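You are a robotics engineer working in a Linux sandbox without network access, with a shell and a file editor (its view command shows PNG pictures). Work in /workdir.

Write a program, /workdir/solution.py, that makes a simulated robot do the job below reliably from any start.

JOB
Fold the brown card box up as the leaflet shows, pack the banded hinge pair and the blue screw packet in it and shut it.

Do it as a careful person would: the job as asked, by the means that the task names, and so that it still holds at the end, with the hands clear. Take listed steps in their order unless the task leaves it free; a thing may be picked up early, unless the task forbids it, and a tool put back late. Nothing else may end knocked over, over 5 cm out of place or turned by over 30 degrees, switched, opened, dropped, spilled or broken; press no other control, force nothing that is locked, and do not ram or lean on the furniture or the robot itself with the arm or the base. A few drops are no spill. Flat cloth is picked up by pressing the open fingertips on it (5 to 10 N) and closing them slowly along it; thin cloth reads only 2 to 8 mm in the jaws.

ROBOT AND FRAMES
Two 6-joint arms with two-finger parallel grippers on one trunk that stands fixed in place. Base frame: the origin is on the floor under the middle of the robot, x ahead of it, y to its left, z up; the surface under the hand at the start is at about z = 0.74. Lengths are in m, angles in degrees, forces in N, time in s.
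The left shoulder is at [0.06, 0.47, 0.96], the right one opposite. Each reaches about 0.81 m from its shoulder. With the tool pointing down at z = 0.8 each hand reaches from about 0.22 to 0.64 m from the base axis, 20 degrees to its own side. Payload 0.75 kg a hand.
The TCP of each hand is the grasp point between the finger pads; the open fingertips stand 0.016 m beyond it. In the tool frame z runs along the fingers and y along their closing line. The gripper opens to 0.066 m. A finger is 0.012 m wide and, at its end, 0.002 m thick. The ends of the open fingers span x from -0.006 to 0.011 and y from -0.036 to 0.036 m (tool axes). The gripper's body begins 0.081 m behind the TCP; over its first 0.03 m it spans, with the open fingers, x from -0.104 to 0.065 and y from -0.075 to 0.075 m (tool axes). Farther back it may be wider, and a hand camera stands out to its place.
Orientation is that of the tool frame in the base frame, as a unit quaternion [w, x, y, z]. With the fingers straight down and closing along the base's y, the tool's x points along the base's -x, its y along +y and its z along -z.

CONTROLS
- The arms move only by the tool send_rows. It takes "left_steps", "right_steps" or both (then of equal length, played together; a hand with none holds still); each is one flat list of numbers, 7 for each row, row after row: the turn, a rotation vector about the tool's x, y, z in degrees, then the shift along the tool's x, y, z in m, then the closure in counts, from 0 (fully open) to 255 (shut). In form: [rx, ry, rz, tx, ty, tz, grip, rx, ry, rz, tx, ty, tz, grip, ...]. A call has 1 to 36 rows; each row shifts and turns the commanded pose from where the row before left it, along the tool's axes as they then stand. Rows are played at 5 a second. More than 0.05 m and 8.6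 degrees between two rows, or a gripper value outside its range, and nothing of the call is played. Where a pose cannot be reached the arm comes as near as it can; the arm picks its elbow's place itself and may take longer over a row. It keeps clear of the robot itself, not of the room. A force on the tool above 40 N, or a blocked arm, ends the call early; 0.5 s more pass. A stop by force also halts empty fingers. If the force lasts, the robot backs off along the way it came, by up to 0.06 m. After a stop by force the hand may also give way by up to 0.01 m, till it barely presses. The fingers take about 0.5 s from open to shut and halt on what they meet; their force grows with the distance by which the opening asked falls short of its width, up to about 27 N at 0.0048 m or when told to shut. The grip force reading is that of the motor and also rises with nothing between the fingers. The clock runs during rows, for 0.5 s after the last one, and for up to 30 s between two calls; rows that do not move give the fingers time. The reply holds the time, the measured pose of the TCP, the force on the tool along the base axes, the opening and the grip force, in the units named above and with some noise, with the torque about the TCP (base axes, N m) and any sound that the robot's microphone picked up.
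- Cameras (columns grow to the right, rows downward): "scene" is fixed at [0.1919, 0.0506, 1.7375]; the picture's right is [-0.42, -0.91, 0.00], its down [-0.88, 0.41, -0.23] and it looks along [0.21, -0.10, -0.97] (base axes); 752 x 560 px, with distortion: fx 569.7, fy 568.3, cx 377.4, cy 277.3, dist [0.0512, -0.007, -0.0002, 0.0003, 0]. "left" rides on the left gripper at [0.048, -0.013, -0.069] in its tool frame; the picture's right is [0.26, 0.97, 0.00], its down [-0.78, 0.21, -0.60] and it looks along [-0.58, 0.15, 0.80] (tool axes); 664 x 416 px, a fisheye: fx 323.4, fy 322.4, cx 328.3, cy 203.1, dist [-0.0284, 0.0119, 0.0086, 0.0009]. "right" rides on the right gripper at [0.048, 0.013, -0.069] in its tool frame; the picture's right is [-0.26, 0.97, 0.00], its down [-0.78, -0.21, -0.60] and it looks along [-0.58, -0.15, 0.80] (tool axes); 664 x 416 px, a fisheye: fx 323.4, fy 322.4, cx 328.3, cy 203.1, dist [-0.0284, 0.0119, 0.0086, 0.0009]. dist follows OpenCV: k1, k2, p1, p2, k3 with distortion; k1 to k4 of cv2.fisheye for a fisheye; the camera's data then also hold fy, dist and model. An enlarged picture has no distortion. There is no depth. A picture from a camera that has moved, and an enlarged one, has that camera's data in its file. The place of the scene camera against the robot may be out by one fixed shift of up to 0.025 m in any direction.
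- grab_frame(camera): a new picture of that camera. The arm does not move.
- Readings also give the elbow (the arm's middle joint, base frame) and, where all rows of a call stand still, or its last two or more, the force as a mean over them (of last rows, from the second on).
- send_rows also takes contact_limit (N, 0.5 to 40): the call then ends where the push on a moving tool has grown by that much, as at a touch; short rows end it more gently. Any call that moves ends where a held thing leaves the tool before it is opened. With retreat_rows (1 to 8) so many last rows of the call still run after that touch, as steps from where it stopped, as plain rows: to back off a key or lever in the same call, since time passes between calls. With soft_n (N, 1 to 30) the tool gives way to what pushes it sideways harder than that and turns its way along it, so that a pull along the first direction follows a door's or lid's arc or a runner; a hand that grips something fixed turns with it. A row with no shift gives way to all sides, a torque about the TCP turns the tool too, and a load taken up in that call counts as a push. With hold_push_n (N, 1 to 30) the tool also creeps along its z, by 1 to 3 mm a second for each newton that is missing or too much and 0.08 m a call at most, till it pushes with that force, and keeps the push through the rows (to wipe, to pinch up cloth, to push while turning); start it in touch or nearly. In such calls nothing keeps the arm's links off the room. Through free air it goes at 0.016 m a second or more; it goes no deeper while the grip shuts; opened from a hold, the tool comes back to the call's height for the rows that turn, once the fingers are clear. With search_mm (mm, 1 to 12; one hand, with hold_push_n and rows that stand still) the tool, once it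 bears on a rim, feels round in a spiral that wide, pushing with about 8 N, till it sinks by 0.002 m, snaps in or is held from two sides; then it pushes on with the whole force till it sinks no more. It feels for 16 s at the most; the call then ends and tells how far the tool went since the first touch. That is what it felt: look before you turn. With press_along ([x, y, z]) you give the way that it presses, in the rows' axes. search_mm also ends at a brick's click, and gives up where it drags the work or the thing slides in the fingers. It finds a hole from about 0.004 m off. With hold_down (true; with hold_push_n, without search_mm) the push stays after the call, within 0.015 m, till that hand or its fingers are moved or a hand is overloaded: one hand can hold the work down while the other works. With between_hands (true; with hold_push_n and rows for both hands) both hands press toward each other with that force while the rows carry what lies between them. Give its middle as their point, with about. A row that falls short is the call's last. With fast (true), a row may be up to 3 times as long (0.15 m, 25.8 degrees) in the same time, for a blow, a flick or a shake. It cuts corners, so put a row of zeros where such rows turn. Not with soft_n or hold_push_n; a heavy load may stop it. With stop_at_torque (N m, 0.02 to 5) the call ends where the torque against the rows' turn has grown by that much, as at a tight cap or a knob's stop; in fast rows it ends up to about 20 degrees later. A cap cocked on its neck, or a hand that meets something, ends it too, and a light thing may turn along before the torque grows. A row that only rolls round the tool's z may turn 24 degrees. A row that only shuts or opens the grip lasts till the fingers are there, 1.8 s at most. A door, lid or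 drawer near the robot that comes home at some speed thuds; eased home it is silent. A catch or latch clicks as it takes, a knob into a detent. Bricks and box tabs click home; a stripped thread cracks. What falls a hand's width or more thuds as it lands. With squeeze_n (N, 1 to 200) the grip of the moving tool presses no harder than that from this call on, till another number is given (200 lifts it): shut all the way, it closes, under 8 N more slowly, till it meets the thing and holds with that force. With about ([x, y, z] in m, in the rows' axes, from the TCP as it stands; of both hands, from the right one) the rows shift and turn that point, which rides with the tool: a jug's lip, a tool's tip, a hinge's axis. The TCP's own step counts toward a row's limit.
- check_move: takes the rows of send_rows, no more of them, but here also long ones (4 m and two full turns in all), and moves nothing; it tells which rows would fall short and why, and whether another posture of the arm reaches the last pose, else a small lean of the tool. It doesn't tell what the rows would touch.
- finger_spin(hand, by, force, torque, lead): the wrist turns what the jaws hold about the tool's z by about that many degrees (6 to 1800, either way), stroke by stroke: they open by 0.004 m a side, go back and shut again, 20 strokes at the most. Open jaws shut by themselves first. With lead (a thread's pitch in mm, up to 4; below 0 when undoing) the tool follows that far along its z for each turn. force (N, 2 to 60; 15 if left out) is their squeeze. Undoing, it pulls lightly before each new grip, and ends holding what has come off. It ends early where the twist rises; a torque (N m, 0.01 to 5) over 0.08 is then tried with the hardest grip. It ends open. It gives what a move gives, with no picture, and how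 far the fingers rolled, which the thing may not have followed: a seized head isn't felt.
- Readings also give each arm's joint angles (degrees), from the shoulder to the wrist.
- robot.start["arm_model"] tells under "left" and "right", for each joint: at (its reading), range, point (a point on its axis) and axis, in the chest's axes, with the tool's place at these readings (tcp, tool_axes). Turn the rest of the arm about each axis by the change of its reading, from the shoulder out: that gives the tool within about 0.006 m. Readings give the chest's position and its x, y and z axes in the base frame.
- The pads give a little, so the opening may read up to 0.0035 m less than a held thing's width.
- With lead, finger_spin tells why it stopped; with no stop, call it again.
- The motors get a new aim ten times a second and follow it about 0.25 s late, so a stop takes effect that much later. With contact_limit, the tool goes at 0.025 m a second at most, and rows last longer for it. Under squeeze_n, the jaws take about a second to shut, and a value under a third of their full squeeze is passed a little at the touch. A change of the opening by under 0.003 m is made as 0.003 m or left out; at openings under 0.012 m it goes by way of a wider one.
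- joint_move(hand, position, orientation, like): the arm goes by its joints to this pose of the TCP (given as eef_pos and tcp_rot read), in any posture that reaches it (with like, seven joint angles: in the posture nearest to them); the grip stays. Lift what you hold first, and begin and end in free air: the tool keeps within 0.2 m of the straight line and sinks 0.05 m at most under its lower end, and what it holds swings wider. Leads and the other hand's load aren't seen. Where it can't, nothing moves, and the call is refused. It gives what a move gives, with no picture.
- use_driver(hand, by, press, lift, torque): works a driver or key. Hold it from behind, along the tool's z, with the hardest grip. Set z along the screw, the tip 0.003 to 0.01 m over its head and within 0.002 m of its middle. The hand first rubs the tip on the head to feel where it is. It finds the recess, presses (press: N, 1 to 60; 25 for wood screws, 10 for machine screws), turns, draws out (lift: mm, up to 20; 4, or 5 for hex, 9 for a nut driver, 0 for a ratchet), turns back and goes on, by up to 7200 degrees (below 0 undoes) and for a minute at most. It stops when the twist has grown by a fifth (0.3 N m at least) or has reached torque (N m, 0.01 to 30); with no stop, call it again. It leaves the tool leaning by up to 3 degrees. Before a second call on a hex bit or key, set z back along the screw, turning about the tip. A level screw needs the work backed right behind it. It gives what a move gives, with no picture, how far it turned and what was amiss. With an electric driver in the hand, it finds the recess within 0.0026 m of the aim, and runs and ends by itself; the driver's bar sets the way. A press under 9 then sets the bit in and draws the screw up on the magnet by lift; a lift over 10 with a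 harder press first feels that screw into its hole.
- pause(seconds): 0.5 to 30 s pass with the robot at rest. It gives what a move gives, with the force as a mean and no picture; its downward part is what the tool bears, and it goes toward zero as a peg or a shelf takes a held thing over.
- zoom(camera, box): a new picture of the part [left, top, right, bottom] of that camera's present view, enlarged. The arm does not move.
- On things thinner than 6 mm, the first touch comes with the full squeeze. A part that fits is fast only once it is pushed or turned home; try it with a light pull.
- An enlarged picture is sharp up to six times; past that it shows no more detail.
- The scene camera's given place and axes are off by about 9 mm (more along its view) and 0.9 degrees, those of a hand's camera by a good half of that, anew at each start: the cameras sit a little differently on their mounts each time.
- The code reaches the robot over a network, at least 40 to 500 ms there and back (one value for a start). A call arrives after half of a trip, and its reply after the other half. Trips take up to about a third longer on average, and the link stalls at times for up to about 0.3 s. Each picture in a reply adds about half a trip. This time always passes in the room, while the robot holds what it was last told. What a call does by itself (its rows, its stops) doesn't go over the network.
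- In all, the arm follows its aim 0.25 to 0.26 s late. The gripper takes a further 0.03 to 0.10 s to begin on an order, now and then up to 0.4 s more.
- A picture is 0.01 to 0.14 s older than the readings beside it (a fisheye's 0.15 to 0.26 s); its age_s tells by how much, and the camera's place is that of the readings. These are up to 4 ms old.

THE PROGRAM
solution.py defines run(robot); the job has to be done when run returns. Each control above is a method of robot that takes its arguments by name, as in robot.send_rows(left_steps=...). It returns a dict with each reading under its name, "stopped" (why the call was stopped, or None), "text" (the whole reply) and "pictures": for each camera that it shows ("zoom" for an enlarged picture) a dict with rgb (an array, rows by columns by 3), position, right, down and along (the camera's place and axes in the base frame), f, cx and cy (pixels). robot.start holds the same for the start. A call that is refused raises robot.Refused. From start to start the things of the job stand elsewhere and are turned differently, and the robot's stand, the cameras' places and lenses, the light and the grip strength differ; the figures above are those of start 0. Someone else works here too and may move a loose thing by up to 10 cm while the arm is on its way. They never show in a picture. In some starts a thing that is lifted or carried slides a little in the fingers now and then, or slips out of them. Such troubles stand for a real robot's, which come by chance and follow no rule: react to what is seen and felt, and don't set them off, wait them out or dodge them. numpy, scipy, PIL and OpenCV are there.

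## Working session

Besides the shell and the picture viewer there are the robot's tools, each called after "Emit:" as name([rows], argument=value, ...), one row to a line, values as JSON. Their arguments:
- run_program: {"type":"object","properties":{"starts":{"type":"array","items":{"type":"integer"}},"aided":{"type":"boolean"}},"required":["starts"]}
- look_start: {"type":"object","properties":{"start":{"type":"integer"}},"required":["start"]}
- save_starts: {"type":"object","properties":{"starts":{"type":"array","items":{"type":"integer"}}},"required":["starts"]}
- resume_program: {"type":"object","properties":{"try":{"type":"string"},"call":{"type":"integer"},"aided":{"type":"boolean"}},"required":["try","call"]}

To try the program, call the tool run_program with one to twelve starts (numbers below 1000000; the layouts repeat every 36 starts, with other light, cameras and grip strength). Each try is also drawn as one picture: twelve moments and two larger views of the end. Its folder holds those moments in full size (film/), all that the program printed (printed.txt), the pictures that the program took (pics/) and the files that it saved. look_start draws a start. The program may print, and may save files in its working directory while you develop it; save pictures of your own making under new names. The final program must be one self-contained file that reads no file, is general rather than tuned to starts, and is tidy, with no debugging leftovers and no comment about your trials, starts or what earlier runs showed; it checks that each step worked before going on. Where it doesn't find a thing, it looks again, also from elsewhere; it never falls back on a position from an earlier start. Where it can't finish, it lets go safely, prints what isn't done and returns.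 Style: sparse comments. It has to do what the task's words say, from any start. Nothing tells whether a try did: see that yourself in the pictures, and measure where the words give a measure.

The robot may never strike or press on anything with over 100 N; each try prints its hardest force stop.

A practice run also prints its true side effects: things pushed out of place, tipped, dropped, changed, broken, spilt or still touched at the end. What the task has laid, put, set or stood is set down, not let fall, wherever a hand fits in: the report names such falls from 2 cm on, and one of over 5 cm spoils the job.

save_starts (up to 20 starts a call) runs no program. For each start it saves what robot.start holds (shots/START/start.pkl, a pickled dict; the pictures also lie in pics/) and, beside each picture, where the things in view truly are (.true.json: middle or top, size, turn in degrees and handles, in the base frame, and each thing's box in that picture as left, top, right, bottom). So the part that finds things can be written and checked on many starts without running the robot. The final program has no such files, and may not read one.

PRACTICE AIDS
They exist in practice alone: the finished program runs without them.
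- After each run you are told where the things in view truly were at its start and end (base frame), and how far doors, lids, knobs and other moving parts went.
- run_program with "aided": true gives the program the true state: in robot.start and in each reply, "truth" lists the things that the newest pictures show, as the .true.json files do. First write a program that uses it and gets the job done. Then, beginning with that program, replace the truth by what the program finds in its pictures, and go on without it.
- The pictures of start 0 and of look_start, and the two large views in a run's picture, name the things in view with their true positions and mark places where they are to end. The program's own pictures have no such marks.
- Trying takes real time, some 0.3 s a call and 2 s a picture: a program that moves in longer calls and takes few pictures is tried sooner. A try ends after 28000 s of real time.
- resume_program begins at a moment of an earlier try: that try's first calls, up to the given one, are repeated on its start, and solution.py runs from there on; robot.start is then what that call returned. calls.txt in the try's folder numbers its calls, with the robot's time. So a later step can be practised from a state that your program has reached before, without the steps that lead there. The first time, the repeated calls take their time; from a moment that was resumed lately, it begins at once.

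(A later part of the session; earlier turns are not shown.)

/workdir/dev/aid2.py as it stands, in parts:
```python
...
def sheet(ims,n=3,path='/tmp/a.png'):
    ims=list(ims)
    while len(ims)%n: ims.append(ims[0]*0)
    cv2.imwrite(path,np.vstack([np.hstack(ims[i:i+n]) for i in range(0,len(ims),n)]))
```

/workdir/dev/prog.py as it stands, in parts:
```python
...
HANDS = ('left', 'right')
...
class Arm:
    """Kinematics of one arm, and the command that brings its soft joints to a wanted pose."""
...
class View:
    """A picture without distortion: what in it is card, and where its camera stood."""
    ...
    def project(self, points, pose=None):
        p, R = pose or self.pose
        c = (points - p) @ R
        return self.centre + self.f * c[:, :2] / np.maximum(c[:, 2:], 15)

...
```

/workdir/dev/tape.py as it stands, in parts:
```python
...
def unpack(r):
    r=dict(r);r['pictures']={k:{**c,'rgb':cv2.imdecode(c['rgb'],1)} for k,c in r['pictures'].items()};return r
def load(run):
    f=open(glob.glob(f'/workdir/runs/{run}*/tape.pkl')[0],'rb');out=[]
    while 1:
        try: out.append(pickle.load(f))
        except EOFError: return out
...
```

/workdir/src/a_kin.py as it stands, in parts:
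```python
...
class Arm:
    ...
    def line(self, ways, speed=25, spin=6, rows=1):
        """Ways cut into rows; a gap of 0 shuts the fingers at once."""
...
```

```bash
cd /workdir; cat dev/m2.py; cat dev/s_full.py
```

```text
import sys;sys.path.insert(0,'/workdir/dev')
from p0_kin import *
from aid import *
from tape import Tape,Count
CARD=3.0
import json;SCENE=json.load(open('/workdir/start0/pics/000_scene.json'))
class Job(Rig):
    def __init__(s,robot,off):
        super().__init__(robot)
        for h in HANDS: s.arms[h].offset=np.array(off[h],float);s.arms[h].restart(s.reading)
        s.look()
    say=say;heard_all=''
    def look(s):
        b=true_box(s.reading)
        if b: s.origin,s.yaw=b
        s.angle={**getattr(s,'angle',{}),**true_angles(s.reading)}
    def at(s,p,R,gap=None,force=(0,0,0)):
        B=rz(s.yaw);return Way(s.origin+B@np.asarray(p,float),B@R,gap,B@np.asarray(force,float))
    def snap(s,half=110):
        c=SCENE;d=np.array([c['right'],c['down'],c['along']])@((s.origin+Z*30)/1000-np.array(c['position']));u,v=c['cx']+c['f']*d[0]/d[2],c['cy']+c['f']*d[1]/d[2]
        s.robot.zoom(camera='scene',box=[int(u-half),int(v-half*.745),int(u+half),int(v+half*.745)])
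    def park(s,*hs):
        s.swing(**{h:Way(vec(300,-300*s.arms[h].side-(0 if h=='right' else -150),980),tool(s.arms[h].side*50,15),OPEN,np.zeros(3)) for h in hs})
    def hold(s,h,p,R,gap=OPEN,force=20,z=CARD):
        p=vec(*p,z+6*abs(R[2,0]))
        s.swing(**{h:s.at(p+Z*90,R,gap)});s.move(h,s.at(p+Z*7,R),speed=12);s.settle(h)
        s.move(h,s.at(p,R),s.at(p,R,force=-force*Z),speed=3,rows=3);s.say('hold',h)
    def unhold(s,h):
        w=s.arms[h].way._replace(force=np.zeros(3));s.move(h,w,w._replace(tip=w.tip+Z*90),speed=15,rows=2)
    def drag(s,h,c,yaw):
        w=s.arms[h].way;D=rz(yaw-s.yaw)
        w=w._replace(tip=vec(*c,TABLE)+D@(w.tip-s.origin),R=D@w.R);s.move(h,w,speed=8,spin=3)
        s.move(h,w._replace(tip=w.tip-np.clip(s.miss(h),-12,12)*[1.5,1.5,0]),speed=4);s.say('slid',h);s.look()
    def place(s,c,yaw=0):
        h='left';s.hold(h,(0,10),tool(-90,0),force=10);s.drag(h,c,yaw);s.unhold(h);s.look()
    def straddle(s,crease,out,R0):
        crease=vec(*crease,0);out=vec(*out,0);axis=np.cross(out,Z)
        def way(lean,gap,back,z=CARD,push=18):
            Q=turn(axis*lean);return s.at(crease-out*back+Z*z+Q@out*gap/2,Q@R0,gap,-push*Z)
        return way
    def lift_edge(s,h,P,L):
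        d=4;g=L+d+6;out=P(0,g,0).tip-P(0,g,1).tip;axis=np.cross(out,Z)
        def level(lean,gap=g,z=0,push=24,pull=0):
            w=P(lean,gap,d,max(CARD,-gap*sin(lean))+z+.8,push);return w._replace(force=w.force-pull*out)
        lean=-4
        s.swing(**{h:level(lean,z=65,push=0)});s.move(h,level(lean,z=7,push=0),speed=14);s.settle(h)
        s.move(h,level(lean,push=0),level(lean),speed=3,rows=3)
        for k in range(12):
            m=-axis@s.reading[h+'_moment'];print(' level',round(lean,1),round(m,2),end='')
            if m>.1 and k: break
            lean+=-2 if m>.1 else .6
            s.move(h,level(lean))
        s.move(h,level(lean,g-6,pull=4)._replace(gap=g-15),rows=5,squeeze_n=9);s.say('pinch',h)
        w=s.gap(h)
        s.move(h,level(8,w+1,pull=5)._replace(gap=w-9),level(42,w-1,pull=5)._replace(gap=L-10),spin=4);s.say('rolled',h)
        s.let_go(h,P,42,d)
    def let_go(s,h,P,lean,back):
        g=s.gap(h)
        s.move(h,P(lean,g,back,push=9),rows=2);s.move(h,P(lean-5,OPEN,back,push=9),rows=int((OPEN-g)/4)+1)
        s.move(h,P(lean-5,OPEN,back,push=0),P(lean-8,OPEN,back-2,9,0),P(0,OPEN,back-2,11,0),rows=2);s.settle(h);s.say('off',h)
    def close_in(s,h,P,L,start,back):
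        """Sets the outer pad against the panel's edge and the inner finger down behind the crease."""
        gap=min(L*cos(start)+1.5*sin(start)+back,OPEN);over=min(OPEN-gap,4)
        s.move(h,P(0,OPEN,OPEN-L*cos(start)-7,9,0),P(0,gap,back+4,7,0),speed=4,rows=2)
        s.move(h,P(0,gap,back+4,push=0),P(0,gap,back+4),rows=2)
        return lambda lean,gap,back,*a,**k: P(lean,gap,back+4,*a,**k)
    def stroke(s,h,P,L,start):
        back=min(OPEN-L*cos(start)-3,26);P=s.close_in(h,P,L,start,back)
        high=L*sin(start)-1.5*cos(start)-1.5;ways=[]
        for lean in np.linspace(0,42,7):
            k=np.clip((high+back*sin(lean)+1.5*cos(lean))/L,0,1)
            gap=L*np.sqrt(1-k*k)+1.5*k+back*cos(lean)-1.5*sin(lean)
            if k>=.93: break
            ways.append(P(lean,gap-1,back)._replace(gap=gap-5))
        if k>.85: lean=max(min(lean,40),32);ways+=[P(lean,back*cos(lean)+g,back) for g in(14,8,2)]
        s.move(h,ways[0],*ways,spin=4,speed=3,rows=2,squeeze_n=9);s.say('rolled',h)
        s.let_go(h,P,lean,back)
    def press(s,h,P,L,start,back,top,hold):
        r=.56*L
        P=s.close_in(h,P,L,start,back)
        def arc(t,push=18):
            u,z=r*cos(t)+1.5*sin(t)+back,r*sin(t)-1.5*cos(t)-1.5;return P(atan(z,u),min(np.hypot(u,z),OPEN),back,push=push)
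        s.move(h,*[arc(t) for t in np.linspace(start+8,top,10)],spin=4,rows=2,squeeze_n=20);s.say('pressed',h)
        if hold: s.wait(hold)
        s.move(h,*[arc(t,11) for t in np.linspace(top,65,12)],P(10,OPEN,back,push=0),P(10,OPEN,back-4,8,0),P(0,OPEN,back-14,12,0),P(0,OPEN,back-14,70,0),speed=14);s.say('off',h)
    def raise_panel(s,h,name,crease,out,R0,L,back,top,hold):
        P=s.straddle(crease,out,R0);s.lift_edge(h,P,L);s.look()
        for k in range(4):
            if s.angle[name]<4: return
            if s.angle[name]>(58 if top or name=='lid flap' else 12): break
            s.stroke(h,P,L,s.angle[name]);s.look()
        if top: s.press(h,P,L,s.angle[name],back,top,hold);s.look()
    def ear(s,sx,ey,hold=12,top=158):
        h='left';r=42
        def P(t,gap,z=30):
            d=vec(-sx*sin(t),ey*cos(t),0);az=atan(d[1],d[0])
            return s.at(vec(sx*86.5,ey*68.2,z)+d*r,tool(az,20) if sx<0 else tool(az+180,0),gap)
        s.swing(left=P(-5,36,80));s.move(h,P(-5,36),speed=14);s.settle(h);s.move(h,P(-3,5),rows=4)
        s.move(h,*[P(t,5) for t in np.linspace(10,top,12)],spin=7);s.say('ear in',h)
        if hold: s.wait(hold)
        s.move(h,*[P(t,5) for t in np.linspace(top-12,96,5)],spin=7);s.say('ear back',h)
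        s.move(h,P(92,20),rows=3);s.move(h,P(92,20,80),speed=14);s.say('ear off',h)
    def scoop(s,start):
        h='right';Q=rx(50)
        def P(r,a): return s.at(vec(0,-71.6-r*cos(a),1.5+r*sin(a))+Q@Y*OPEN/2,Q@tool(0,0),OPEN)
        s.swing(right=P(135,30));s.move(h,P(116,6),speed=12);s.settle(h)
        s.move(h,P(108,1.8),P(80,2.5),speed=4);s.say('under',h)
        s.move(h,P(77,11),P(75,22),P(74,35),speed=5);s.say('scoop',h)
        s.move(h,*[P(r,a) for r,a in((73,50),(72,65),(71,80),(70,96))],speed=8);s.say('up',h);s.wait(8)
        s.move(h,P(74,80),P(78,55),P(85,40),P(120,35),P(140,45),speed=12);s.say('off',h)
    def roll(s,x=-20):
        h='right'
        def P(y,z,lean,gap,force=(0,0,0)):
            Q=rx(lean);return s.at(vec(x,y,z)-Q@Y*gap/2,Q@tool(0,0),gap,force)
        def B(fw,wt,iw,d=28,f=0):
            t=fw+wt+iw;y=-71.6-50.1*cos(fw)-6.6*cos(fw+wt)-d*cos(t)-2.5*sin(t);z=1.5+50.1*sin(fw)+6.6*sin(fw+wt)+d*sin(t)-2.5*cos(t);lean=min(45,(270-t)*.75)
            return P(y,z,lean,max((y+73.1+25*cos(fw))/cos(lean),30 if t<180 else 8),(0,f*max(sin(t),0),f*min(cos(t),-.4*(t>180))))
        f,r=s.angle['front wall'],s.angle['wall top']+s.angle['inner wall']
        w=B(f-14,r,0);s.swing(right=w._replace(tip=w.tip+vec(0,-15,50)));s.move(h,w,speed=12);s.settle(h)
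        s.move(h,*[B(f+(86-f)*t,r+4*t,3*t,f=3*t) for t in np.linspace(0,1,6)],speed=7);s.say('up',h)
        for bs in(((88,42,8),(88,58,9)),((88,72,10),(88,84,10)),((88,92,20),(88,93,40)),((89,93,55),(89,93,68)),((90,92,80),(90,90,90))): s.move(h,*[B(*b,f=8) for b in bs],speed=4,spin=3,rows=1,squeeze_n=27);s.say(f'roll {bs[-1]}',h)
        s.move(h,B(90,90,90,f=8)._replace(gap=0),rows=6);s.say('shut',h)
        s.unhold('left');s.park('left');w=s.arms[h].way;top=s.at((x,-73.1,50),np.eye(3)).tip
        for a in(-6,-12,-17)[:3*('click' not in s.heard_all)]:
            Q=turn(rz(s.yaw)@X*a);s.move(h,Way(top+Q@(w.tip-top),Q@w.R,0,w.force),spin=2.5,squeeze_n=200);s.say(f'rock {a}',h)
        s.move(h,w,spin=4);s.say('back',h)
        s.move(h,P(-50,24,0,36),rows=5);s.say('open',h);s.move(h,P(-50,90,0,36),speed=12);s.say('off',h)

    def lid_up(s):
        h='left';b0=s.angle['lid flap']
        def H(bw,lid,b,gap,t=16):
            e=bw+lid;p=vec(0,71.6+50*cos(bw)+132.9*cos(e)+t*cos(e+b),1.5+50*sin(bw)+132.9*sin(e)+t*sin(e+b));return s.at(p,rx(e+b-90)@tool(0,0),gap)
        s.swing(left=H(0,0,b0,36,95));s.move(h,H(0,0,b0,36),speed=12);s.settle(h);s.move(h,H(0,0,b0,0),rows=6,squeeze_n=12);s.say('grip',h)
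        s.move(h,*[H(bw,min(bw/4,6),b0-bw/4,0) for bw in np.linspace(0,80,9)],speed=12,spin=4);s.say('lid up',h);s.wait(5)
        s.move(h,*[H(bw,bw/14,b0-bw/5,0) for bw in(65,55,42)],speed=12,spin=4);s.move(h,H(40,2,b0-8,24),rows=4);s.move(h,H(38,2,b0-8,24,70),speed=12);s.say('off',h)
    def corner(s):
        h='right'
        def P(y,z): return s.at((0,y,z),tool(90,50),50)
        s.swing(right=P(-90,130));s.move(h,P(-84,40),speed=10);s.settle(h);s.move(h,P(-77,38),speed=3);s.say('backstop',h)
    def lid_way(s,bw,lid,f=0,back=0):
        e=bw+lid;r=np.interp(e,(40,90,150),(64,50,54));y=71.6+50*cos(bw)+r*cos(e)+2.5*sin(e);z=1.5+50*sin(bw)+r*sin(e)-2.5*cos(e)
        lean=np.interp(e,(40,90,125,155,180),(72,52,48,36,24));gap=np.clip((73.5-y)/cos(lean),6,OPEN);Q=rx(-lean)
        return s.at(vec(0,y,z)+Q@Y*gap/2,Q@tool(0,0),gap,(0,-f*sin(e)-back,f*cos(e)))
    def lid_over(s):
        h='left';bw,lid=s.angle['back wall'],s.angle['lid'];W=s.lid_way;w=W(bw-3,lid-8);assert bw>25
        s.swing(left=w._replace(tip=w.tip+vec(0,125,75)));s.move(h,w._replace(tip=w.tip+vec(0,100,35)),w,speed=12);s.say('under',h)
        s.move(h,*[W(bw+(90-bw)*t,lid+8*t,2) for t in np.linspace(0,1,6)],speed=7,spin=3);s.say('wall up',h)
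        for ls in((20,30),(38,45),(50,56)): s.move(h,*[W(91,l,5,2) for l in ls],speed=4,spin=3,squeeze_n=12);s.say(f'lid {ls[-1]}',h)
        w=s.arms['right'].way._replace(force=np.zeros(3));s.move('right',w._replace(tip=w.tip+vec(0,-40,25)),speed=8)
        s.move(h,W(91,63,5,2),speed=3);s.say('lid 63',h);s.snap(110)
    def tuck(s):
        h='right';b0=s.angle['lid flap']
        def F(e,b,f=0,t=27):
            k=b-e;p=vec(0,71.6-132.9*cos(e)-t*cos(k)-4.5*sin(k),51.6+132.9*sin(e)-t*sin(k)+4.5*cos(k));return s.at(p,tool(90,50),50,(0,f,0))
        e=180-s.angle['lid']-s.angle['back wall'];w=F(e,b0-15)
        s.move(h,w._replace(tip=w.tip+vec(0,-35,5)),w,speed=8);s.settle(h)
        for eb in(((e,b0,1),(e,b0+15,3),(26,85,5)),((25,97,6),(24,107,6))):
            s.move(h,*[F(*x) for x in eb],speed=3);s.say(f'flap {eb[-1]}',h,'left')
        s.snap(110);s.look()
        s.play({h:s.arms[h].line([F(19,106,6,26),F(15,104,6,25)],rows=5),'left':s.arms['left'].line([s.lid_way(91,74,5,4)],rows=10)});s.say('in',h,'left');s.snap(110)
        s.move('left',s.lid_way(91,78,7,2),speed=3);s.say('follow','left')
        w=s.arms[h].way._replace(force=np.zeros(3));s.move(h,w._replace(tip=w.tip+vec(0,-25,6)),speed=6);s.say('off',h)
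        s.move('left',s.lid_way(91,90,14),speed=3,spin=2);s.say('shut','left')
import sys;sys.path.insert(0,'/workdir/dev')
from m2 import *
def run(robot):
    c=Count(robot);b=Job(c,OFF25);h='left';on=[c.stage is None]
    def go(n):
        on[0]|=n==c.stage
        if on[0]: print('##',n,c.n)
        return on[0]
    if go('start'): b.park('left','right');b.robot.grab_frame(camera='scene');b.place((400,180))
    if go('far'): b.raise_panel(h,'right side',(86.5,10),(1,0),tool(-90,0),50,40,152,30);b.place((402,180))
    if go('near'):
        b.raise_panel(h,'left side',(-86.5,10),(-1,0),tool(-90,0),50,40,152,30)
        if b.angle['left side']<60: return
        b.place((398,180));b.park(h)
    for sx in(1,-1):
      if go(f'ears{sx}') and not(sx>0 and c.stage=='near'):
        b.hold('right',(-sx*62,-110),tool(90,45),20);b.look()
        for ey in(-1,1): b.ear(sx,ey);b.look()
        b.unhold('right')
    if go('iw'): b.park('right');b.raise_panel(h,'wall top',(0,-121.7),(0,-1),tool(0,0),53.3,0,0,0);b.unhold(h);b.place((398,178))
    if b.angle.get('wall top',9)<6: return
    if go('scoop'): b.hold(h,(0,12),tool(-90,46),0);b.look();b.scoop(0);b.park('right');b.unhold(h);b.place((365,48))
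    if go('roll'): b.hold(h,(0,20),tool(-90,46),0);b.look();b.roll();b.park('right');b.snap();b.say('front')
```

```bash
cd /workdir; for f in aid2 off tape chk build show lay hand; do echo "#### $f"; cat dev/$f.py; done; cat solution.py | tail -40; cat dev/resume.txt; ls runs | tail -12
```

```text
#### aid2
"""Dev only: truth access and printing."""
import numpy as np
from prog import *
np.set_printoptions(precision=1,suppress=True,linewidth=200)
PIV={'back wall':(0,71.6),'near side':(-86.5,0),'front wall':(0,-71.6),'far side':(86.5,0)}
def rename(n): return n.replace('brown card box ','').replace('left','near').replace('right','far').replace('lid wing','wing').replace('lid flap','flap')
def truth(r): return {rename(t['name']):t for t in r.get('truth',[])}
def true_box(r):
    T=truth(r)
    if 'brown card box' not in T: return None
    A=[(0,0)];B=[T['brown card box']['centre'][:2]]
    for n,v in PIV.items():
        if n in T: A.append(v);B.append(T[n]['pivot'][:2])
    A=np.array(A,float);B=np.array(B)*1000;a=A-A.mean(0);b=B-B.mean(0)
    yaw=atan((a[:,0]*b[:,1]-a[:,1]*b[:,0]).sum(),(a*b).sum()) if len(A)>2 else T['brown card box']['yaw']
    return Box(*(B.mean(0)-rz(yaw)[:2,:2]@A.mean(0)),yaw,{n:t['now'] for n,t in T.items() if 'now' in t and n in PANELS})
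def short(n): return ''.join(x[0] for x in n.split()) if ' ' in n else n
def overlay(view,box,scale=.6):
    im=np.clip(view.rgb,0,255).astype(np.uint8)[...,::-1].copy();im[view.known==0]//=3
    for c in cv2.findContours(view.card,cv2.RETR_LIST,cv2.CHAIN_APPROX_NONE)[0]: im[c[:,0,1],c[:,0,0]]=(255,160,0)
    if box is not None:
        o=view.outline(box)
        if o:
            for (u,v),m in zip(view.project(np.vstack(list(box.place(o).values()))),view.misses(box,o)): cv2.circle(im,(int(round(u)),int(round(v))),1,(0,255,0) if abs(m)<2 else (0,0,255),-1)
    return cv2.resize(im,(int(920*scale),int(620*scale)),interpolation=cv2.INTER_AREA)
def sheet(ims,n=3,path='/tmp/a.png'):
    ims=list(ims)
    while len(ims)%n: ims.append(ims[0]*0)
    cv2.imwrite(path,np.vstack([np.hstack(ims[i:i+n]) for i in range(0,len(ims),n)]))
#### off
"""Dev only: rebuild views from a tape."""
import sys;sys.path.insert(0,'/workdir/dev')
from aid2 import *
from tape import load,unpack
class Play:
    Refused=RuntimeError
    def __init__(s,run): s.t=load(run);s.start=unpack(s.t[0][2])
    def grab_frame(s,camera): return unpack(s.t[s.i][2])
def frames(j):
    rb=j.robot
    for i,(n,k,r) in enumerate(rb.t):
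        if 'left_eef_pos' in r: j.reading=r
        if n=='grab_frame': rb.i=i;yield i,k['camera'],r
def calibrated(run,cls=Looker):
    j=cls(Play(run));V=[]
    for i,cam,r in frames(j):
        if cam=='scene':
            if V: break
            j.find_blank();j.first=j.box
        elif len(V)<18 and not(V and V[-1].hand=='right' and (cam=='left' or i-last>3)): V.append(j.view(cam));last=i
        else: break
    j.ok=j.fit_arms(V);return j,V
#### tape
"""Dev only: records a try's replies, and on resume_program replays them so the program regains its own state."""
import pickle, os, sys, glob, builtins, numpy as np, cv2, copy
def pack(r):
    r=dict(r);r['pictures']={k:{**c,'rgb':cv2.imencode('.png',c['rgb'],[cv2.IMWRITE_PNG_COMPRESSION,1])[1]} for k,c in r.get('pictures',{}).items()};return r
def unpack(r):
    r=dict(r);r['pictures']={k:{**c,'rgb':cv2.imdecode(c['rgb'],1)} for k,c in r['pictures'].items()};return r
def load(run):
    f=open(glob.glob(f'/workdir/runs/{run}*/tape.pkl')[0],'rb');out=[]
    while 1:
        try: out.append(pickle.load(f))
        except EOFError: return out
class Tape:
    def __init__(s,robot,old=None):
        s.robot=robot;s.old=old or [];s.n=0;s.out=open('tape.pkl','wb') if robot else None;s.say=builtins.print;s.warned=False
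        if robot:
            s.Refused=robot.Refused
            if robot.start['t']>0:
                run,n=open('/workdir/dev/resume.txt').read().split();s.old=load(run)[:int(n)+1]
                assert abs(s.old[-1][2]['t']-robot.start['t'])<0.6,(s.old[-1][2]['t'],robot.start['t'])
                builtins.print=lambda *a,**k: s.say(*a,**k) if s.n>=len(s.old)-1 else None
        else: s.Refused=RuntimeError
        s.start=unpack(s.old[0][2]) if s.old else robot.start
        s.keep('start',{},s.start)
    def keep(s,name,k,r):
        if s.out: pickle.dump((name,k,pack(r)),s.out);s.out.flush()
    def __getattr__(s,name):
        def call(**k):
            if s.n+1<len(s.old):
                s.n+=1;n0,k0,r=s.old[s.n];assert n0==name,(s.n,n0,name)
                for a in k:
                    if a.endswith('steps') and not s.warned and (a not in k0 or len(k[a])!=len(k0[a]) or np.abs(np.array(k[a])-k0[a]).max()>1e-3): s.say('REPLAY DIFFERS at call',s.n);s.warned=True
                if s.out: pickle.dump((n0,k0,r),s.out)
                return unpack(r)
            if not s.robot: raise SystemExit('tape ends')
            r=getattr(s.robot,name)(**k);s.n+=1;s.keep(name,k,r);return r
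        return call

class Count:
    """No replay: only records, numbering the calls on from the resumed one."""
    def __init__(s,robot):
        s.robot=robot;s.start=robot.start;s.Refused=robot.Refused;s.stage,s.n=None,0;s.out=open('tape.pkl','wb')
        if robot.start['t']>0: s.stage,n=open('/workdir/dev/resume.txt').read().split();s.n=int(n)
        for i in range(s.n+1): pickle.dump(('start',{},pack(s.start) if i==s.n else {**s.start,'pictures':{}}),s.out)
    def __getattr__(s,name):
        def call(**k):
            r=getattr(s.robot,name)(**k);s.n+=1;pickle.dump((name,k,pack(r)),s.out);s.out.flush();return r
        return call
#### chk
"""Dry run: reach, joint limits and clearance between the hands and to the table."""
import sys;sys.path.insert(0,'/workdir/dev')
from p0_kin import *
import hand, itertools
from scipy.spatial import cKDTree
from tape import load,unpack
np.set_printoptions(precision=0,suppress=True,linewidth=200)
def cloud(P):
    out=[P]
    for i,j in itertools.combinations(range(len(P)),2):
        n=int(norm(P[i]-P[j])/8)+1;out.append(P[i]+(P[j]-P[i])*np.linspace(0,1,n+1)[:,None])
    A=np.vstack(out);return A[np.unique((A/4).round(),axis=0,return_index=True)[1]]
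CL={}
def body(arm,way):
    g=int(round(way.gap/6)*6)
    if g not in CL: CL[g]={n:cloud(P*1000)-TIP for n,P in hand.parts(g/1000).items()}
    return {n:way.tip+P@way.R.T for n,P in CL[g].items()}
class Fake:
    n=0;stage=None
    def __init__(s,run): s.start=unpack(load(run)[0][2])
    def __getattr__(s,n): return lambda **k: s.start
def dry(Job,run='019'):
    class Dry(Job):
        worst={};seen=False
        def play(s,paths,**k):
            n=max(len(p) for p in paths.values())
            for i in range(n):
                for h,p in paths.items():
                    a=s.arms[h];q0=a.q;a.row(p[min(i,len(p)-1)]);w=a.way
                    s.low(h[0]+' limit',min((a.q-LOWEST).min(),(HIGHEST-a.q).min()));s.low(h[0]+' jump',-np.abs(a.q-q0).max())
                    s.low(h[0]+' reach',606-norm(a.chain(a.q)[3][3]-a.shoulder));s.low(h[0]+' q5',abs(a.q[4]))
                    B=body(a,w);m=min((P[:,2].min()-TABLE,n) for n,P in B.items() if n[0]!='f');s.low(h[0]+' table',*m)
                    s.low(h[0]+' body',min((P[P[:,2]<860,0].min(initial=999) for P in B.values()))-172)
                if i%2==0:
                    A,B=(body(a,a.way) for a in s.arms.values())
                    if norm(s.arms['left'].way.tip-s.arms['right'].way.tip)<400:
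                        T={m:cKDTree(P) for m,P in B.items()};s.low('hands',*min((t.query(P,distance_upper_bound=40)[0].min(),n+'/'+m) for n,P in A.items() for m,t in T.items()))
            return True
        def low(s,k,v,n=''):
            if v<s.worst.get(k,(1e9,))[0]: s.worst[k]=(v,n)
        def settle(s,h): pass
        def miss(s,h): return np.zeros(3)
        def gap(s,h): return s.arms[h].way.gap or 45
        def look(s):
            if not s.seen: Job.look(s);s.seen=True
        def drag(s,h,c,yaw): Job.drag(s,h,c,yaw);s.origin,s.yaw=vec(*c,TABLE),yaw
        def snap(s,*a): pass
        def raise_panel(s,h,name,crease,out,R0,L,back,top,hold):
            P=s.straddle(crease,out,R0);s.lift_edge(h,P,L)
            for t in (21,38)[:2 if top else 1]: s.stroke(h,P,L,t)
            if top: s.press(h,P,L,66,back,top,hold)
            s.angle[name]=80 if top else 62;s.angle.update({'back wall':38,'lid':4})
        def tuck(s): s.angle['lid']=60;Job.tuck(s)
        def roll(s,*a): s.angle.update({'front wall':38,'wall top':2,'inner wall':38});Job.roll(s,*a)
        def say(s,tag,*hs):
            lim={'limit':5,'jump':-14,'reach':12,'q5':8,'table':12,'body':12,'hands':25}
            bad=[f'{k} {v:.0f}{n}' for k,(v,n) in s.worst.items() if v<lim[k.split()[-1]]]
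            if bad: print(tag,bad)
            s.worst.clear()
    return Dry,Fake(run)
if __name__=='__main__':
    sys.path.insert(0,"/workdir");import solution
    import m2;m2.print=lambda *a,**k:None
    solution.Job,fake=dry(solution.Job);solution.Count=lambda r:r;solution.run(fake)
#### build
import glob
def source(): return '\n\n'.join(open(f).read() for f in sorted(glob.glob('/workdir/src/*.py')))
if __name__=='__main__':
    import sys
    open(sys.argv[1] if len(sys.argv)>1 else '/workdir/dev/prog.py','w').write(source())
#### show
import sys,glob,cv2,numpy as np
run=sys.argv[1];sel=sys.argv[2:] 
f=sorted(x for x in glob.glob(f'/workdir/runs/{run}*/pics/*.png') if '/000_' not in x)
if sel: f=[f[int(i)] for i in sel]
ims=[]
for x in f:
    m=cv2.imread(x);m=cv2.resize(m,(560,int(m.shape[0]*560/m.shape[1])),interpolation=cv2.INTER_AREA);o=np.zeros((420,560,3),np.uint8);o[:len(m)]=m[:420];cv2.putText(o,x.split('/')[-1][:-4],(4,16),0,0.6,(0,255,255),2);ims.append(o)
n=2 if len(ims) in(2,4) else 3
while len(ims)%n: ims.append(ims[0]*0)
cv2.imwrite('/tmp/a.png',np.vstack([np.hstack(ims[i:i+n]) for i in range(0,len(ims),n)]))
#### lay
import sys;sys.path.insert(0,'/workdir/dev')
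from boxm import *
import glob
def things(st):
    T={}
    for f in glob.glob(f'/workdir/shots/{st}/pics/*.true.json'):
        d=json.load(open(f));d=d if isinstance(d,list) else d.get('things',d)
        for t in d: T[t['name']]=t
    return T
if __name__=='__main__':
  ims=[]
  for st in range(36):
    T=things(st);S=pickle.load(open(f'/workdir/shots/{st}/start.pkl','rb'))
    im=np.full((260,380,3),255,np.uint8);f=lambda P:np.array([[ (0.65-p[1])*330,(0.85-p[0])*330] for p in P]).astype(np.int32)
    bc,bR,yaw=true_box(list(T.values()))
    for n,p in PAN.items(): cv2.polylines(im,[f([bc+bR@[x/1000,y/1000,0] for x,y in p[3]])],True,(30,90,160),1)
    for n,t in T.items():
        if n.startswith('brown') or 'size' not in t or 'centre' not in t: continue
        R=rz(t['yaw']);s=np.array(t['size'])/2;c=np.array(t['centre'])
        col={'banded hinge pair':(0,150,0),'blue screw packet':(255,0,0),'leaflet':(0,0,255)}.get(n,(120,120,120))
        cv2.polylines(im,[f([c+R@(s*[a,b,0]) for a,b in((1,1),(1,-1),(-1,-1),(-1,1))])],True,col,1)
    r=T.get('steel rod')
    if r and r['centre'][1]>-.5: x,y,_=r['centre'];cv2.polylines(im,[f([(x-.21,-.6),(x-.21,y+.73),(.9,y+.73)])],False,(0,0,0),1)
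    for h in SG: cv2.circle(im,tuple(f([S[h+'_eef_pos']])[0]),3,(255,0,255),-1)
    cv2.drawMarker(im,tuple(f([(0.38,0.0)])[0]),(0,0,0),0,8)
    cv2.putText(im,f'{st} {bc[0]:.2f} {bc[1]:.2f} {yaw:.0f}',(3,14),0,.45,(0,0,0),1);cv2.rectangle(im,(0,0),(379,259),(200,200,200));ims.append(im)
  cv2.imwrite('/tmp/a.png',np.vstack([np.hstack(ims[i:i+5]+[ims[0]*0]*(5-len(ims[i:i+5]))) for i in range(0,36,5)]))
#### hand
import numpy as np, itertools
def box(x0,x1,y0,y1,z0,z1): return np.array(list(itertools.product((x0,x1),(y0,y1),(z0,z1))),float)
def finger(s,w):
    P=[]
    for z,x0,x1,y0,y1 in [(16,-3.5,8.5,0,2.2),(-45,-22,27,4,24),(-52,-23.5,28.5,4,25),(-81,-17,22,5,25)]:
        P+=[(x,s*(w*500+y),z) for x in(x0,x1) for y in(y0,y1)]
    return np.array(P)/1000
def parts(w):
    d405=(box(-23,23,-23,23,-14,14)@np.array([[.9,0,.42],[0,1,0],[-.42,0,.9]]).T+[-78,0,-112])
    return {'f+':finger(1,w),'f-':finger(-1,w),'rail':np.vstack([box(-20,24,-75,75,-106,-72),box(-32,36,-20,20,-106,-100)])/1000,
     'motor':box(-25,25,-24,24,-200,-106)/1000,'d405':d405/1000,'mount':np.vstack([box(-30,-20,-18,18,-140,-108),box(-75,-60,-14,14,-122,-108)])/1000,
     'eye':box(42,66,-25,25,-88,-64)/1000}
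import sys;sys.path.insert(0,'/workdir/dev')
from aid2 import *
from tape import Count
def run(robot):
    c=Count(robot);j=Looker(c);j.park(*HANDS);print('scene',j.find_blank());ok=j.calibrate();T=true_box(j.reading) or true_box(c.start)
    print(ok,np.round(j.fits,2).tolist(),np.array(j.box[:3])-T[:3])
    if not ok: return
    print(j.x[3:16],j.x[16:])
    for p in ((330,-60,1010),(330,-200,1010),(420,-120,960)): j.view_from('right',Way(vec(*p),tool(0,0),0))
    j.park('right');a=j.arms['left']
    for R in (tool(-90,0),tool(-90,40),rx(-30)@tool(0,0)):
        p=j.box.point((0,10,CARD+6*abs(R[2,0])));q=a.joints_for(p,R)
        if not a.within(q): continue
        j.swing(left=Way(p+Z*120,R,0));j.move('left',Way(p+Z*7,R),speed=12);j.settle('left');j.move('left',Way(p,R),Way(p,R,None,-12*Z),speed=3,rows=3);print('touch',j.miss('left'),j.reading['left_wrist_force'],end=' ')
        j.move('left',Way(p,R),Way(p+Z*120,R),speed=15,rows=2)
    print([l for l in j.heard.split('\n') if 'stopped' in l or 'leant' in l or 'reach' in l])
lid 331
033_start25
034_start25
035_start25
036_start25
037_start12
037_start19
037_start25
037_start27
037_start31
037_start33
037_start5
037_start8
```

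View /workdir/start0/pics/000_scene.png

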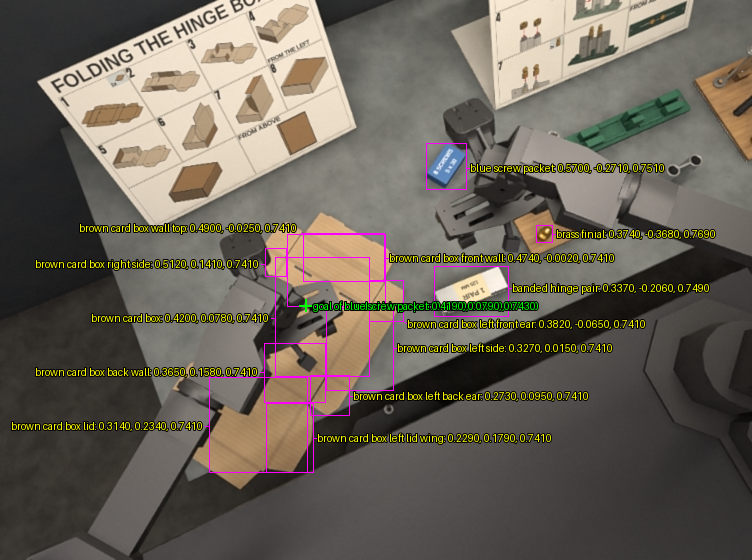

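```bash
cd /workdir; ls runs; ls runs/036_start25 runs/036_start25/pics runs/036_start25/film; cat runs/036_start25/printed.txt | head -60; ls shots | head -50; ls shots/0 shots/0/pics
```

```text
003_start1
004_start1
005_start25
006_start25
007_start25
007_start8
008_start25
009_start25
010_start25
011_start14
011_start25
011_start3
012_start25
013_start25
014_start25
015_start25
016_start25
017_start25
018_start25
019_start25
020_start25
021_start25
022_start25
023_start25
024_start25
025_start25
026_start25
027_start25
028_start25
029_start25
030_start25
031_start25
032_start25
033_start25
034_start25
035_start25
036_start25
037_start12
037_start19
037_start25
037_start27
037_start31
037_start33
037_start5
037_start8
runs/036_start25:
calls.txt
film
film.png
pics
printed.txt
solution.py
tape.pkl

runs/036_start25/film:
00_982s.png
01_982s.png
02_1034s.png
03_1034s.png
04_1034s.png
05_1034s.png
06_1098s.png
07_1098s.png
08_1098s.png
09_1098s.png
10_1129s.png
11_1129s.png

runs/036_start25/pics:
417_zoom.json
417_zoom.png
421_zoom.json
421_zoom.png
423_zoom.json
423_zoom.png
433_zoom.json
433_zoom.png
## lid 331
335 hold |r e[0,1,0] F[4,8,16] w31/1 fw90 iw99 lbe88 llw97 ls89 lf63 rbe92 rlw98 rs90 wt80 @375,68,-1.6
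338 grip |l e[-2,0,0] F[4,-1,1] w2/9 lf61 @375,67,-1.6
339 lid up |l e[10,10,5] F[-5,22,-1] w5/12 bw77 lid3 lf36 @382,63,-3.6 the right forearm leant on something, up to 34 N hardest press of base, trunk or arm so far: 33 N
343 off |l e[0,0,1] F[0,-1,-3] w24/0 bw36 lf56 @378,64,-1.3 the right forearm leant on something, up to 25 N hardest press of base, trunk or arm so far: 33 N the right forearm leant on something, up to 26 N hardest press of base, trunk or arm so far: 33 N hardest press of base, trunk or arm so far: 33 N hardest press of base, trunk or arm so far: 33 N
## over 344
347 backstop |r e[-2,0,1] F[-2,-2,2] w50/0  @378,64,-1.3 hardest press of base, trunk or arm so far: 33 N hardest press of base, trunk or arm so far: 33 N hardest press of base, trunk or arm so far: 33 N hardest press of base, trunk or arm so far: 33 N
349 under |l e[0,-1,1] F[-3,0,2] w6/0  @378,64,-1.3 hardest press of base, trunk or arm so far: 33 N hardest press of base, trunk or arm so far: 33 N
350 wall up |l e[1,0,1] F[-2,4,1] w11/0 bw85 lid5 @379,65,-2.7 hardest press of base, trunk or arm so far: 33 N
351 lid 30 |l e[5,2,3] F[-3,9,5] w41/0 bw91 lbe95 lid16 rbe96 @381,63,-2.9 hardest press of base, trunk or arm so far: 33 N
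352 lid 45 |l e[4,2,2] F[-3,7,3] w54/0 lbe104 lid45 rbe104 @381,62,-2.9 hardest press of base, trunk or arm so far: 33 N
353 lid 56 |l e[2,1,1] F[-2,6,3] w59/0 lid50 @380,58,-2.7 hardest press of base, trunk or arm so far: 33 N
355 lid 63 |l e[0,-1,3] F[-4,3,4] w63/1 lbe94 rbe95 @378,47,-2.5 hardest press of base, trunk or arm so far: 33 N hardest press of base, trunk or arm so far: 33 N
## tuck 356
358 flap (26, 85, 5) |r e[-2,5,4] F[-2,-2,2] w50/0 |l e[0,-2,2] F[-1,2,2] w63/0 lbe92 lfe90 lid61 lf79 @379,48,-2.7 hardest press of base, trunk or arm so far: 33 N hardest press of base, trunk or arm so far: 33 N
359 flap (24, 107, 6) |r e[-1,6,7] F[-4,-3,2] w50/0 |l e[1,-2,2] F[0,2,2] w63/0 lbe90 @380,62,-3.3 hardest press of base, trunk or arm so far: 33 N
361 in |r e[-1,6,5] F[-1,-3,1] w50/0 |l e[0,-1,3] F[-2,5,5] w63/1 lid71 lf106 @382,63,-3.7 hardest press of base, trunk or arm so far: 33 N
363 follow |l e[-1,3,-1] F[-2,4,4] w63/1 bw87 lid82 lf93 rbe90 @382,64,-4.2 hardest press of base, trunk or arm so far: 33 N
364 off |r e[-1,1,0] F[2,3,-2] w50/0  @382,63,-4.3 hardest press of base, trunk or arm so far: 33 N
365 shut |l e[-2,4,-3] F[-1,2,14] w64/2 lid95 lf85 @381,65,-4.3 hardest press of base, trunk or arm so far: 33 N
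367 free  @380,68,-4.2 hardest press of base, trunk or arm so far: 33 N hardest press of base, trunk or arm so far: 33 N
369 end  @379,68,-4.0 hardest press of base, trunk or arm so far: 33 N hardest press of base, trunk or arm so far: 33 N
370 end  @379,68,-4.0 hardest press of base, trunk or arm so far: 33 N
0
1
10
11
12
13
14
15
16
17
18
19
2
20
21
22
23
24
25
26
27
28
29
3
30
31
32
33
34
35
4
5
6
7
8
9
shots/0:
pics
start.pkl

shots/0/pics:
000_left.json
000_left.png
000_left.true.json
000_right.json
000_right.png
000_right.true.json
000_scene.json
000_scene.png
000_scene.true.json
```

```bash
cd /workdir; python dev/build.py; cat > /tmp/v.py <<'E'
import sys;sys.path.insert(0,'/workdir/dev')
from aid2 import *
import pickle
ims=[];acc={'left':[],'right':[]}
for st in range(36):
    S=pickle.load(open(f'/workdir/shots/{st}/start.pkl','rb'))
    for h in HANDS:
        v=View(S['pictures'][h]);acc[h].append(v.light/np.percentile(v.light,90))
for h in HANDS:
    A=np.array(acc[h]);
    ims.append(cv2.cvtColor(np.clip(np.percentile(A,50,axis=0)*230,0,255).astype(np.uint8),cv2.COLOR_GRAY2BGR))
for h in HANDS:
    A=np.array(acc[h]);
    ims.append(cv2.cvtColor(np.clip((A<.33).mean(0)*255,0,255).astype(np.uint8),cv2.COLOR_GRAY2BGR))
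for im in ims:
    for x in range(0,920,100): cv2.line(im,(x,0),(x,620),(0,120,0),1)
    for y in range(0,620,100): cv2.line(im,(0,y),(920,y),(0,120,0),1)
sheet([cv2.resize(i,(690,465)) for i in ims],2)
E
python /tmp/v.py
```

```text
(no output)
```

View /tmp/a.png

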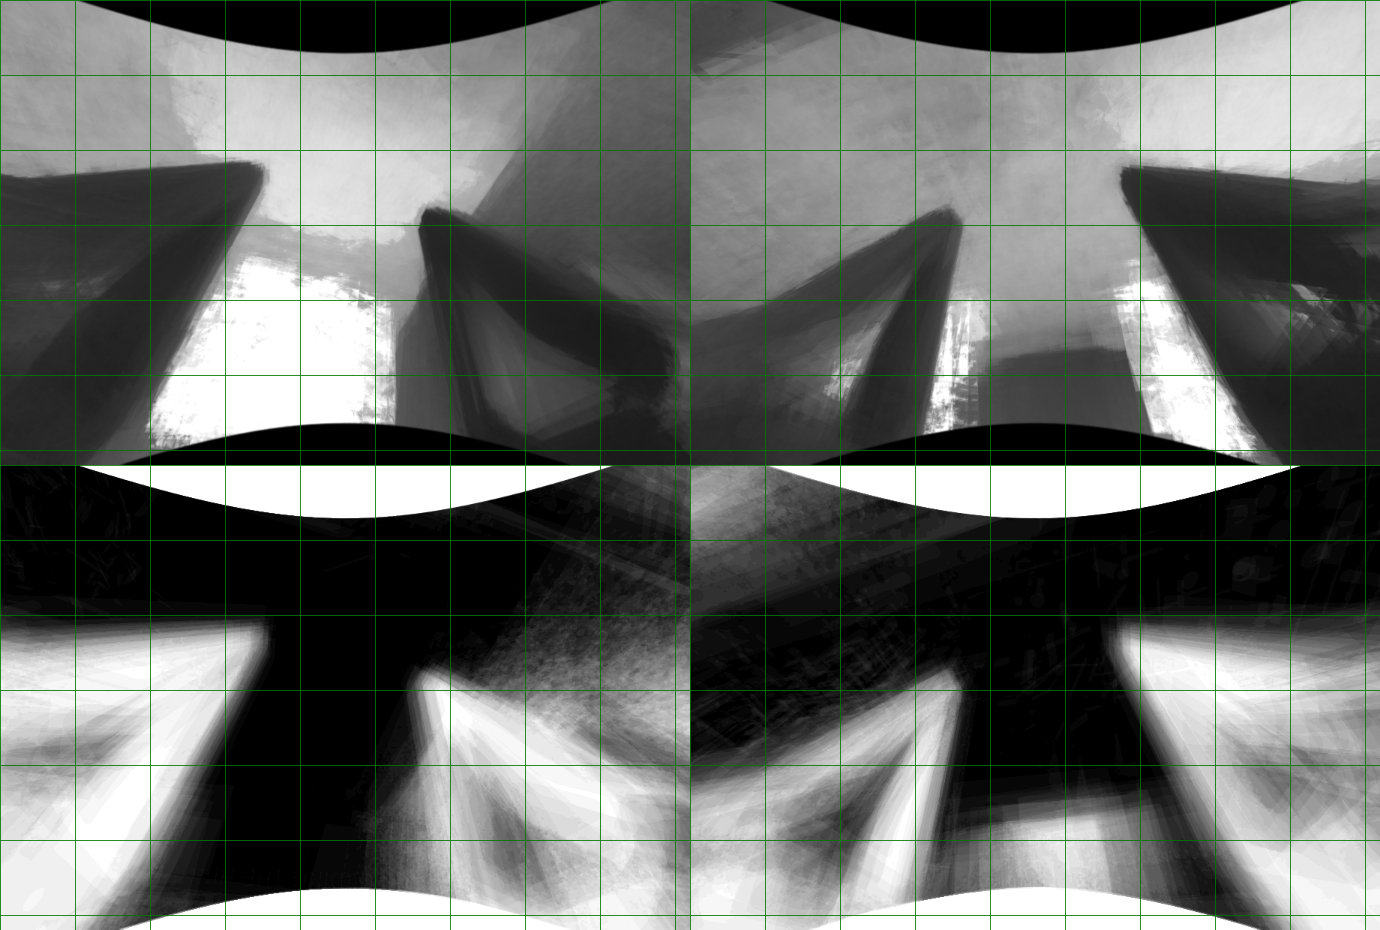

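```bash
cd /workdir; cat > /tmp/v.py <<'E'
import sys;sys.path.insert(0,'/workdir/dev')
from aid2 import *
import pickle
ims=[]
FING=np.array([(x,y,z) for z,xs,ys in((16,(-3.5,8.5),(0,2.2)),(-45,(-22,27),(0,24)),(-81,(-17,22),(0,25))) for x in xs for y in ys],float)
for st in (0,3,9,12,19,33):
    S=pickle.load(open(f'/workdir/shots/{st}/start.pkl','rb'))
    for h in HANDS[st%2:st%2+1]:
        v=View(S['pictures'][h]);a=Arm(h,S);im=np.clip(v.rgb*1.3,0,255).astype(np.uint8)[...,::-1].copy()
        for s in(1,-1):
            uv=v.project((FING+[0,33,0])*[1,s,1],a.mount);cv2.polylines(im,[cv2.convexHull(np.int32(uv))],True,(0,255,0),1)
        ims.append(cv2.resize(im,(552,372),interpolation=cv2.INTER_AREA));print(st,h,a.mount[0],a.mount[1][:,2]*100,v.f)
sheet(ims,3)
import json,glob
print(json.load(open('/workdir/runs/036_start25/pics/417_zoom.json')));print(json.load(open('/workdir/start0/pics/000_scene.json')))
from tape import load,unpack
for n,k,r in load('036'):
    if n=='zoom': print(k,{a:(b if a!='rgb' else b.shape) for a,b in unpack(r)['pictures']['zoom'].items()},r.keys());break
for st in range(36):
    S=pickle.load(open(f'/workdir/shots/{st}/start.pkl','rb'));p=S['pictures']['scene'];print(st,np.round(np.array(p['position'])*1000).astype(int).tolist(),round(p['f']),end='; ')
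E
python /tmp/v.py
```

```text
0 left [ 48.1 -12.7 -68.8] [-57.8  15.3  80.2] 323.4
3 right [ 47.5  13.  -68.8] [-57.7 -15.3  80.3] 323.4
9 right [ 47.3  12.9 -69. ] [-57.7 -15.2  80.3] 323.4
12 left [ 47.3 -13.1 -69.1] [-57.8  15.3  80.2] 323.4
19 right [ 48.4  13.3 -68.5] [-57.5 -15.3  80.3] 323.4
33 right [ 47.2  12.6 -68.7] [-57.7 -15.3  80.2] 323.4
{'position': [0.0922, -0.0648, 1.636], 'right': [0.5591, -0.8291, 0.0], 'down': [-0.7845, -0.529, -0.3236], 'along': [0.2683, 0.1809, -0.9462], 'f': 1852.8, 'cx': 553.9, 'cy': 151.6, 'age_s': 0.108}
{'position': [0.1919, 0.0506, 1.7375], 'right': [-0.4177, -0.9086, 0.0], 'down': [-0.8837, 0.4063, -0.2323], 'along': [0.211, -0.097, -0.9727], 'f': 569.7, 'cx': 377.4, 'cy': 277.3, 'fy': 568.3, 'dist': [0.0512, -0.007, -0.0002, 0.0003, 0], 'model': 'radial', 'age_s': 0.027}
{'camera': 'scene', 'box': [215, 233, 435, 397]} {'position': array([ 0.1, -0.1,  1.6]), 'right': array([ 0.6, -0.8,  0. ]), 'down': array([-0.8, -0.5, -0.3]), 'along': array([ 0.3,  0.2, -0.9]), 'f': 1852.8, 'cx': 553.9, 'cy': 151.6, 'age_s': 0.108, 'rgb': (561, 752, 3)} dict_keys(['stopped', 'text', '3.42 times; it has an f, cx and cy of its own', 'truth', 'pictures'])
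0 [192, 51, 1738] 570; 1 [170, 713, 1440] 533; 2 [80, 171, 2028] 749; 3 [267, 296, 1665] 561; 4 [60, -137, 2037] 749; 5 [44, -154, 1985] 749; 6 [194, -132, 1666] 530; 7 [4, 184, 2226] 749; 8 [157, -238, 1643] 623; 9 [214, 654, 1525] 575; 10 [155, 122, 1725] 719; 11 [250, 191, 1727] 661; 12 [209, 124, 1726] 705; 13 [102, 78, 1670] 539; 14 [105, -196, 1884] 749; 15 [59, 207, 1857] 749; 16 [-128, 152, 1991] 749; 17 [95, 74, 1639] 594; 18 [228, -53, 1741] 503; 19 [186, -282, 1889] 749; 20 [-73, -82, 2004] 749; 21 [163, 27, 1706] 630; 22 [151, -15, 1759] 569; 23 [-38, 116, 2026] 749; 24 [111, 87, 2061] 749; 25 [92, -65, 1636] 542; 26 [251, 102, 1672] 624; 27 [-56, 256, 2042] 749; 28 [239, 33, 1708] 657; 29 [209, -57, 1648] 521; 30 [145, -60, 1726] 549; 31 [87, 322, 1894] 717; 32 [99, 136, 1682] 646; 33 [-180, 1380, 1724] 749; 34 [96, -399, 1866] 749; 35 [114, -140, 1902] 557; 
```

View /tmp/a.png

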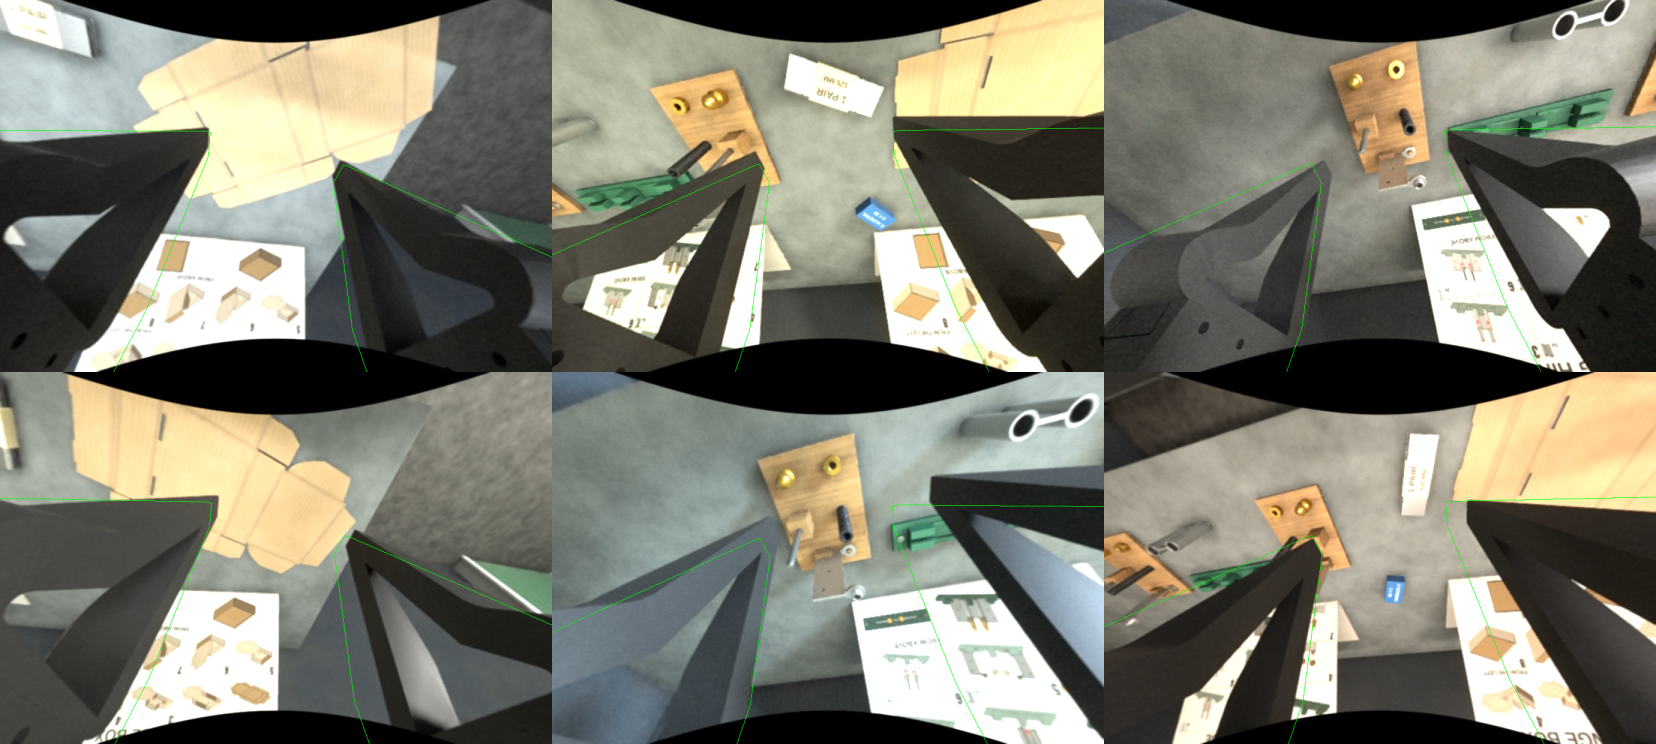

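```bash
cd /workdir; cat > /tmp/v.py <<'E'
import sys;sys.path.insert(0,'/workdir/dev')
from aid2 import *
import pickle
import matplotlib;matplotlib.use('Agg');import matplotlib.pyplot as plt
fig,ax=plt.subplots(3,4,figsize=(15,9));ax=ax.ravel()
for a,st in zip(ax,(0,1,3,8,9,12,19,22,27,31,33,35)):
    S=pickle.load(open(f'/workdir/shots/{st}/start.pkl','rb'))
    v=View(S['pictures']['left']);k=v.known>0
    a.hist2d(v.warm[k],v.light[k],bins=(90,70),range=((-.12,.3),(0,770)),norm=matplotlib.colors.LogNorm(vmin=8));a.set_title(st,fontsize=9);a.axvline(.075,c='r',lw=.5)
plt.tight_layout();plt.savefig('/tmp/a.png',dpi=90)
E
python /tmp/v.py
```

```text
Traceback (most recent call last):
  File "/tmp/v.py", line 4, in <module>
    import matplotlib;matplotlib.use('Agg');import matplotlib.pyplot as plt
    ^^^^^^^^^^^^^^^^^
ModuleNotFoundError: No module named 'matplotlib'
```

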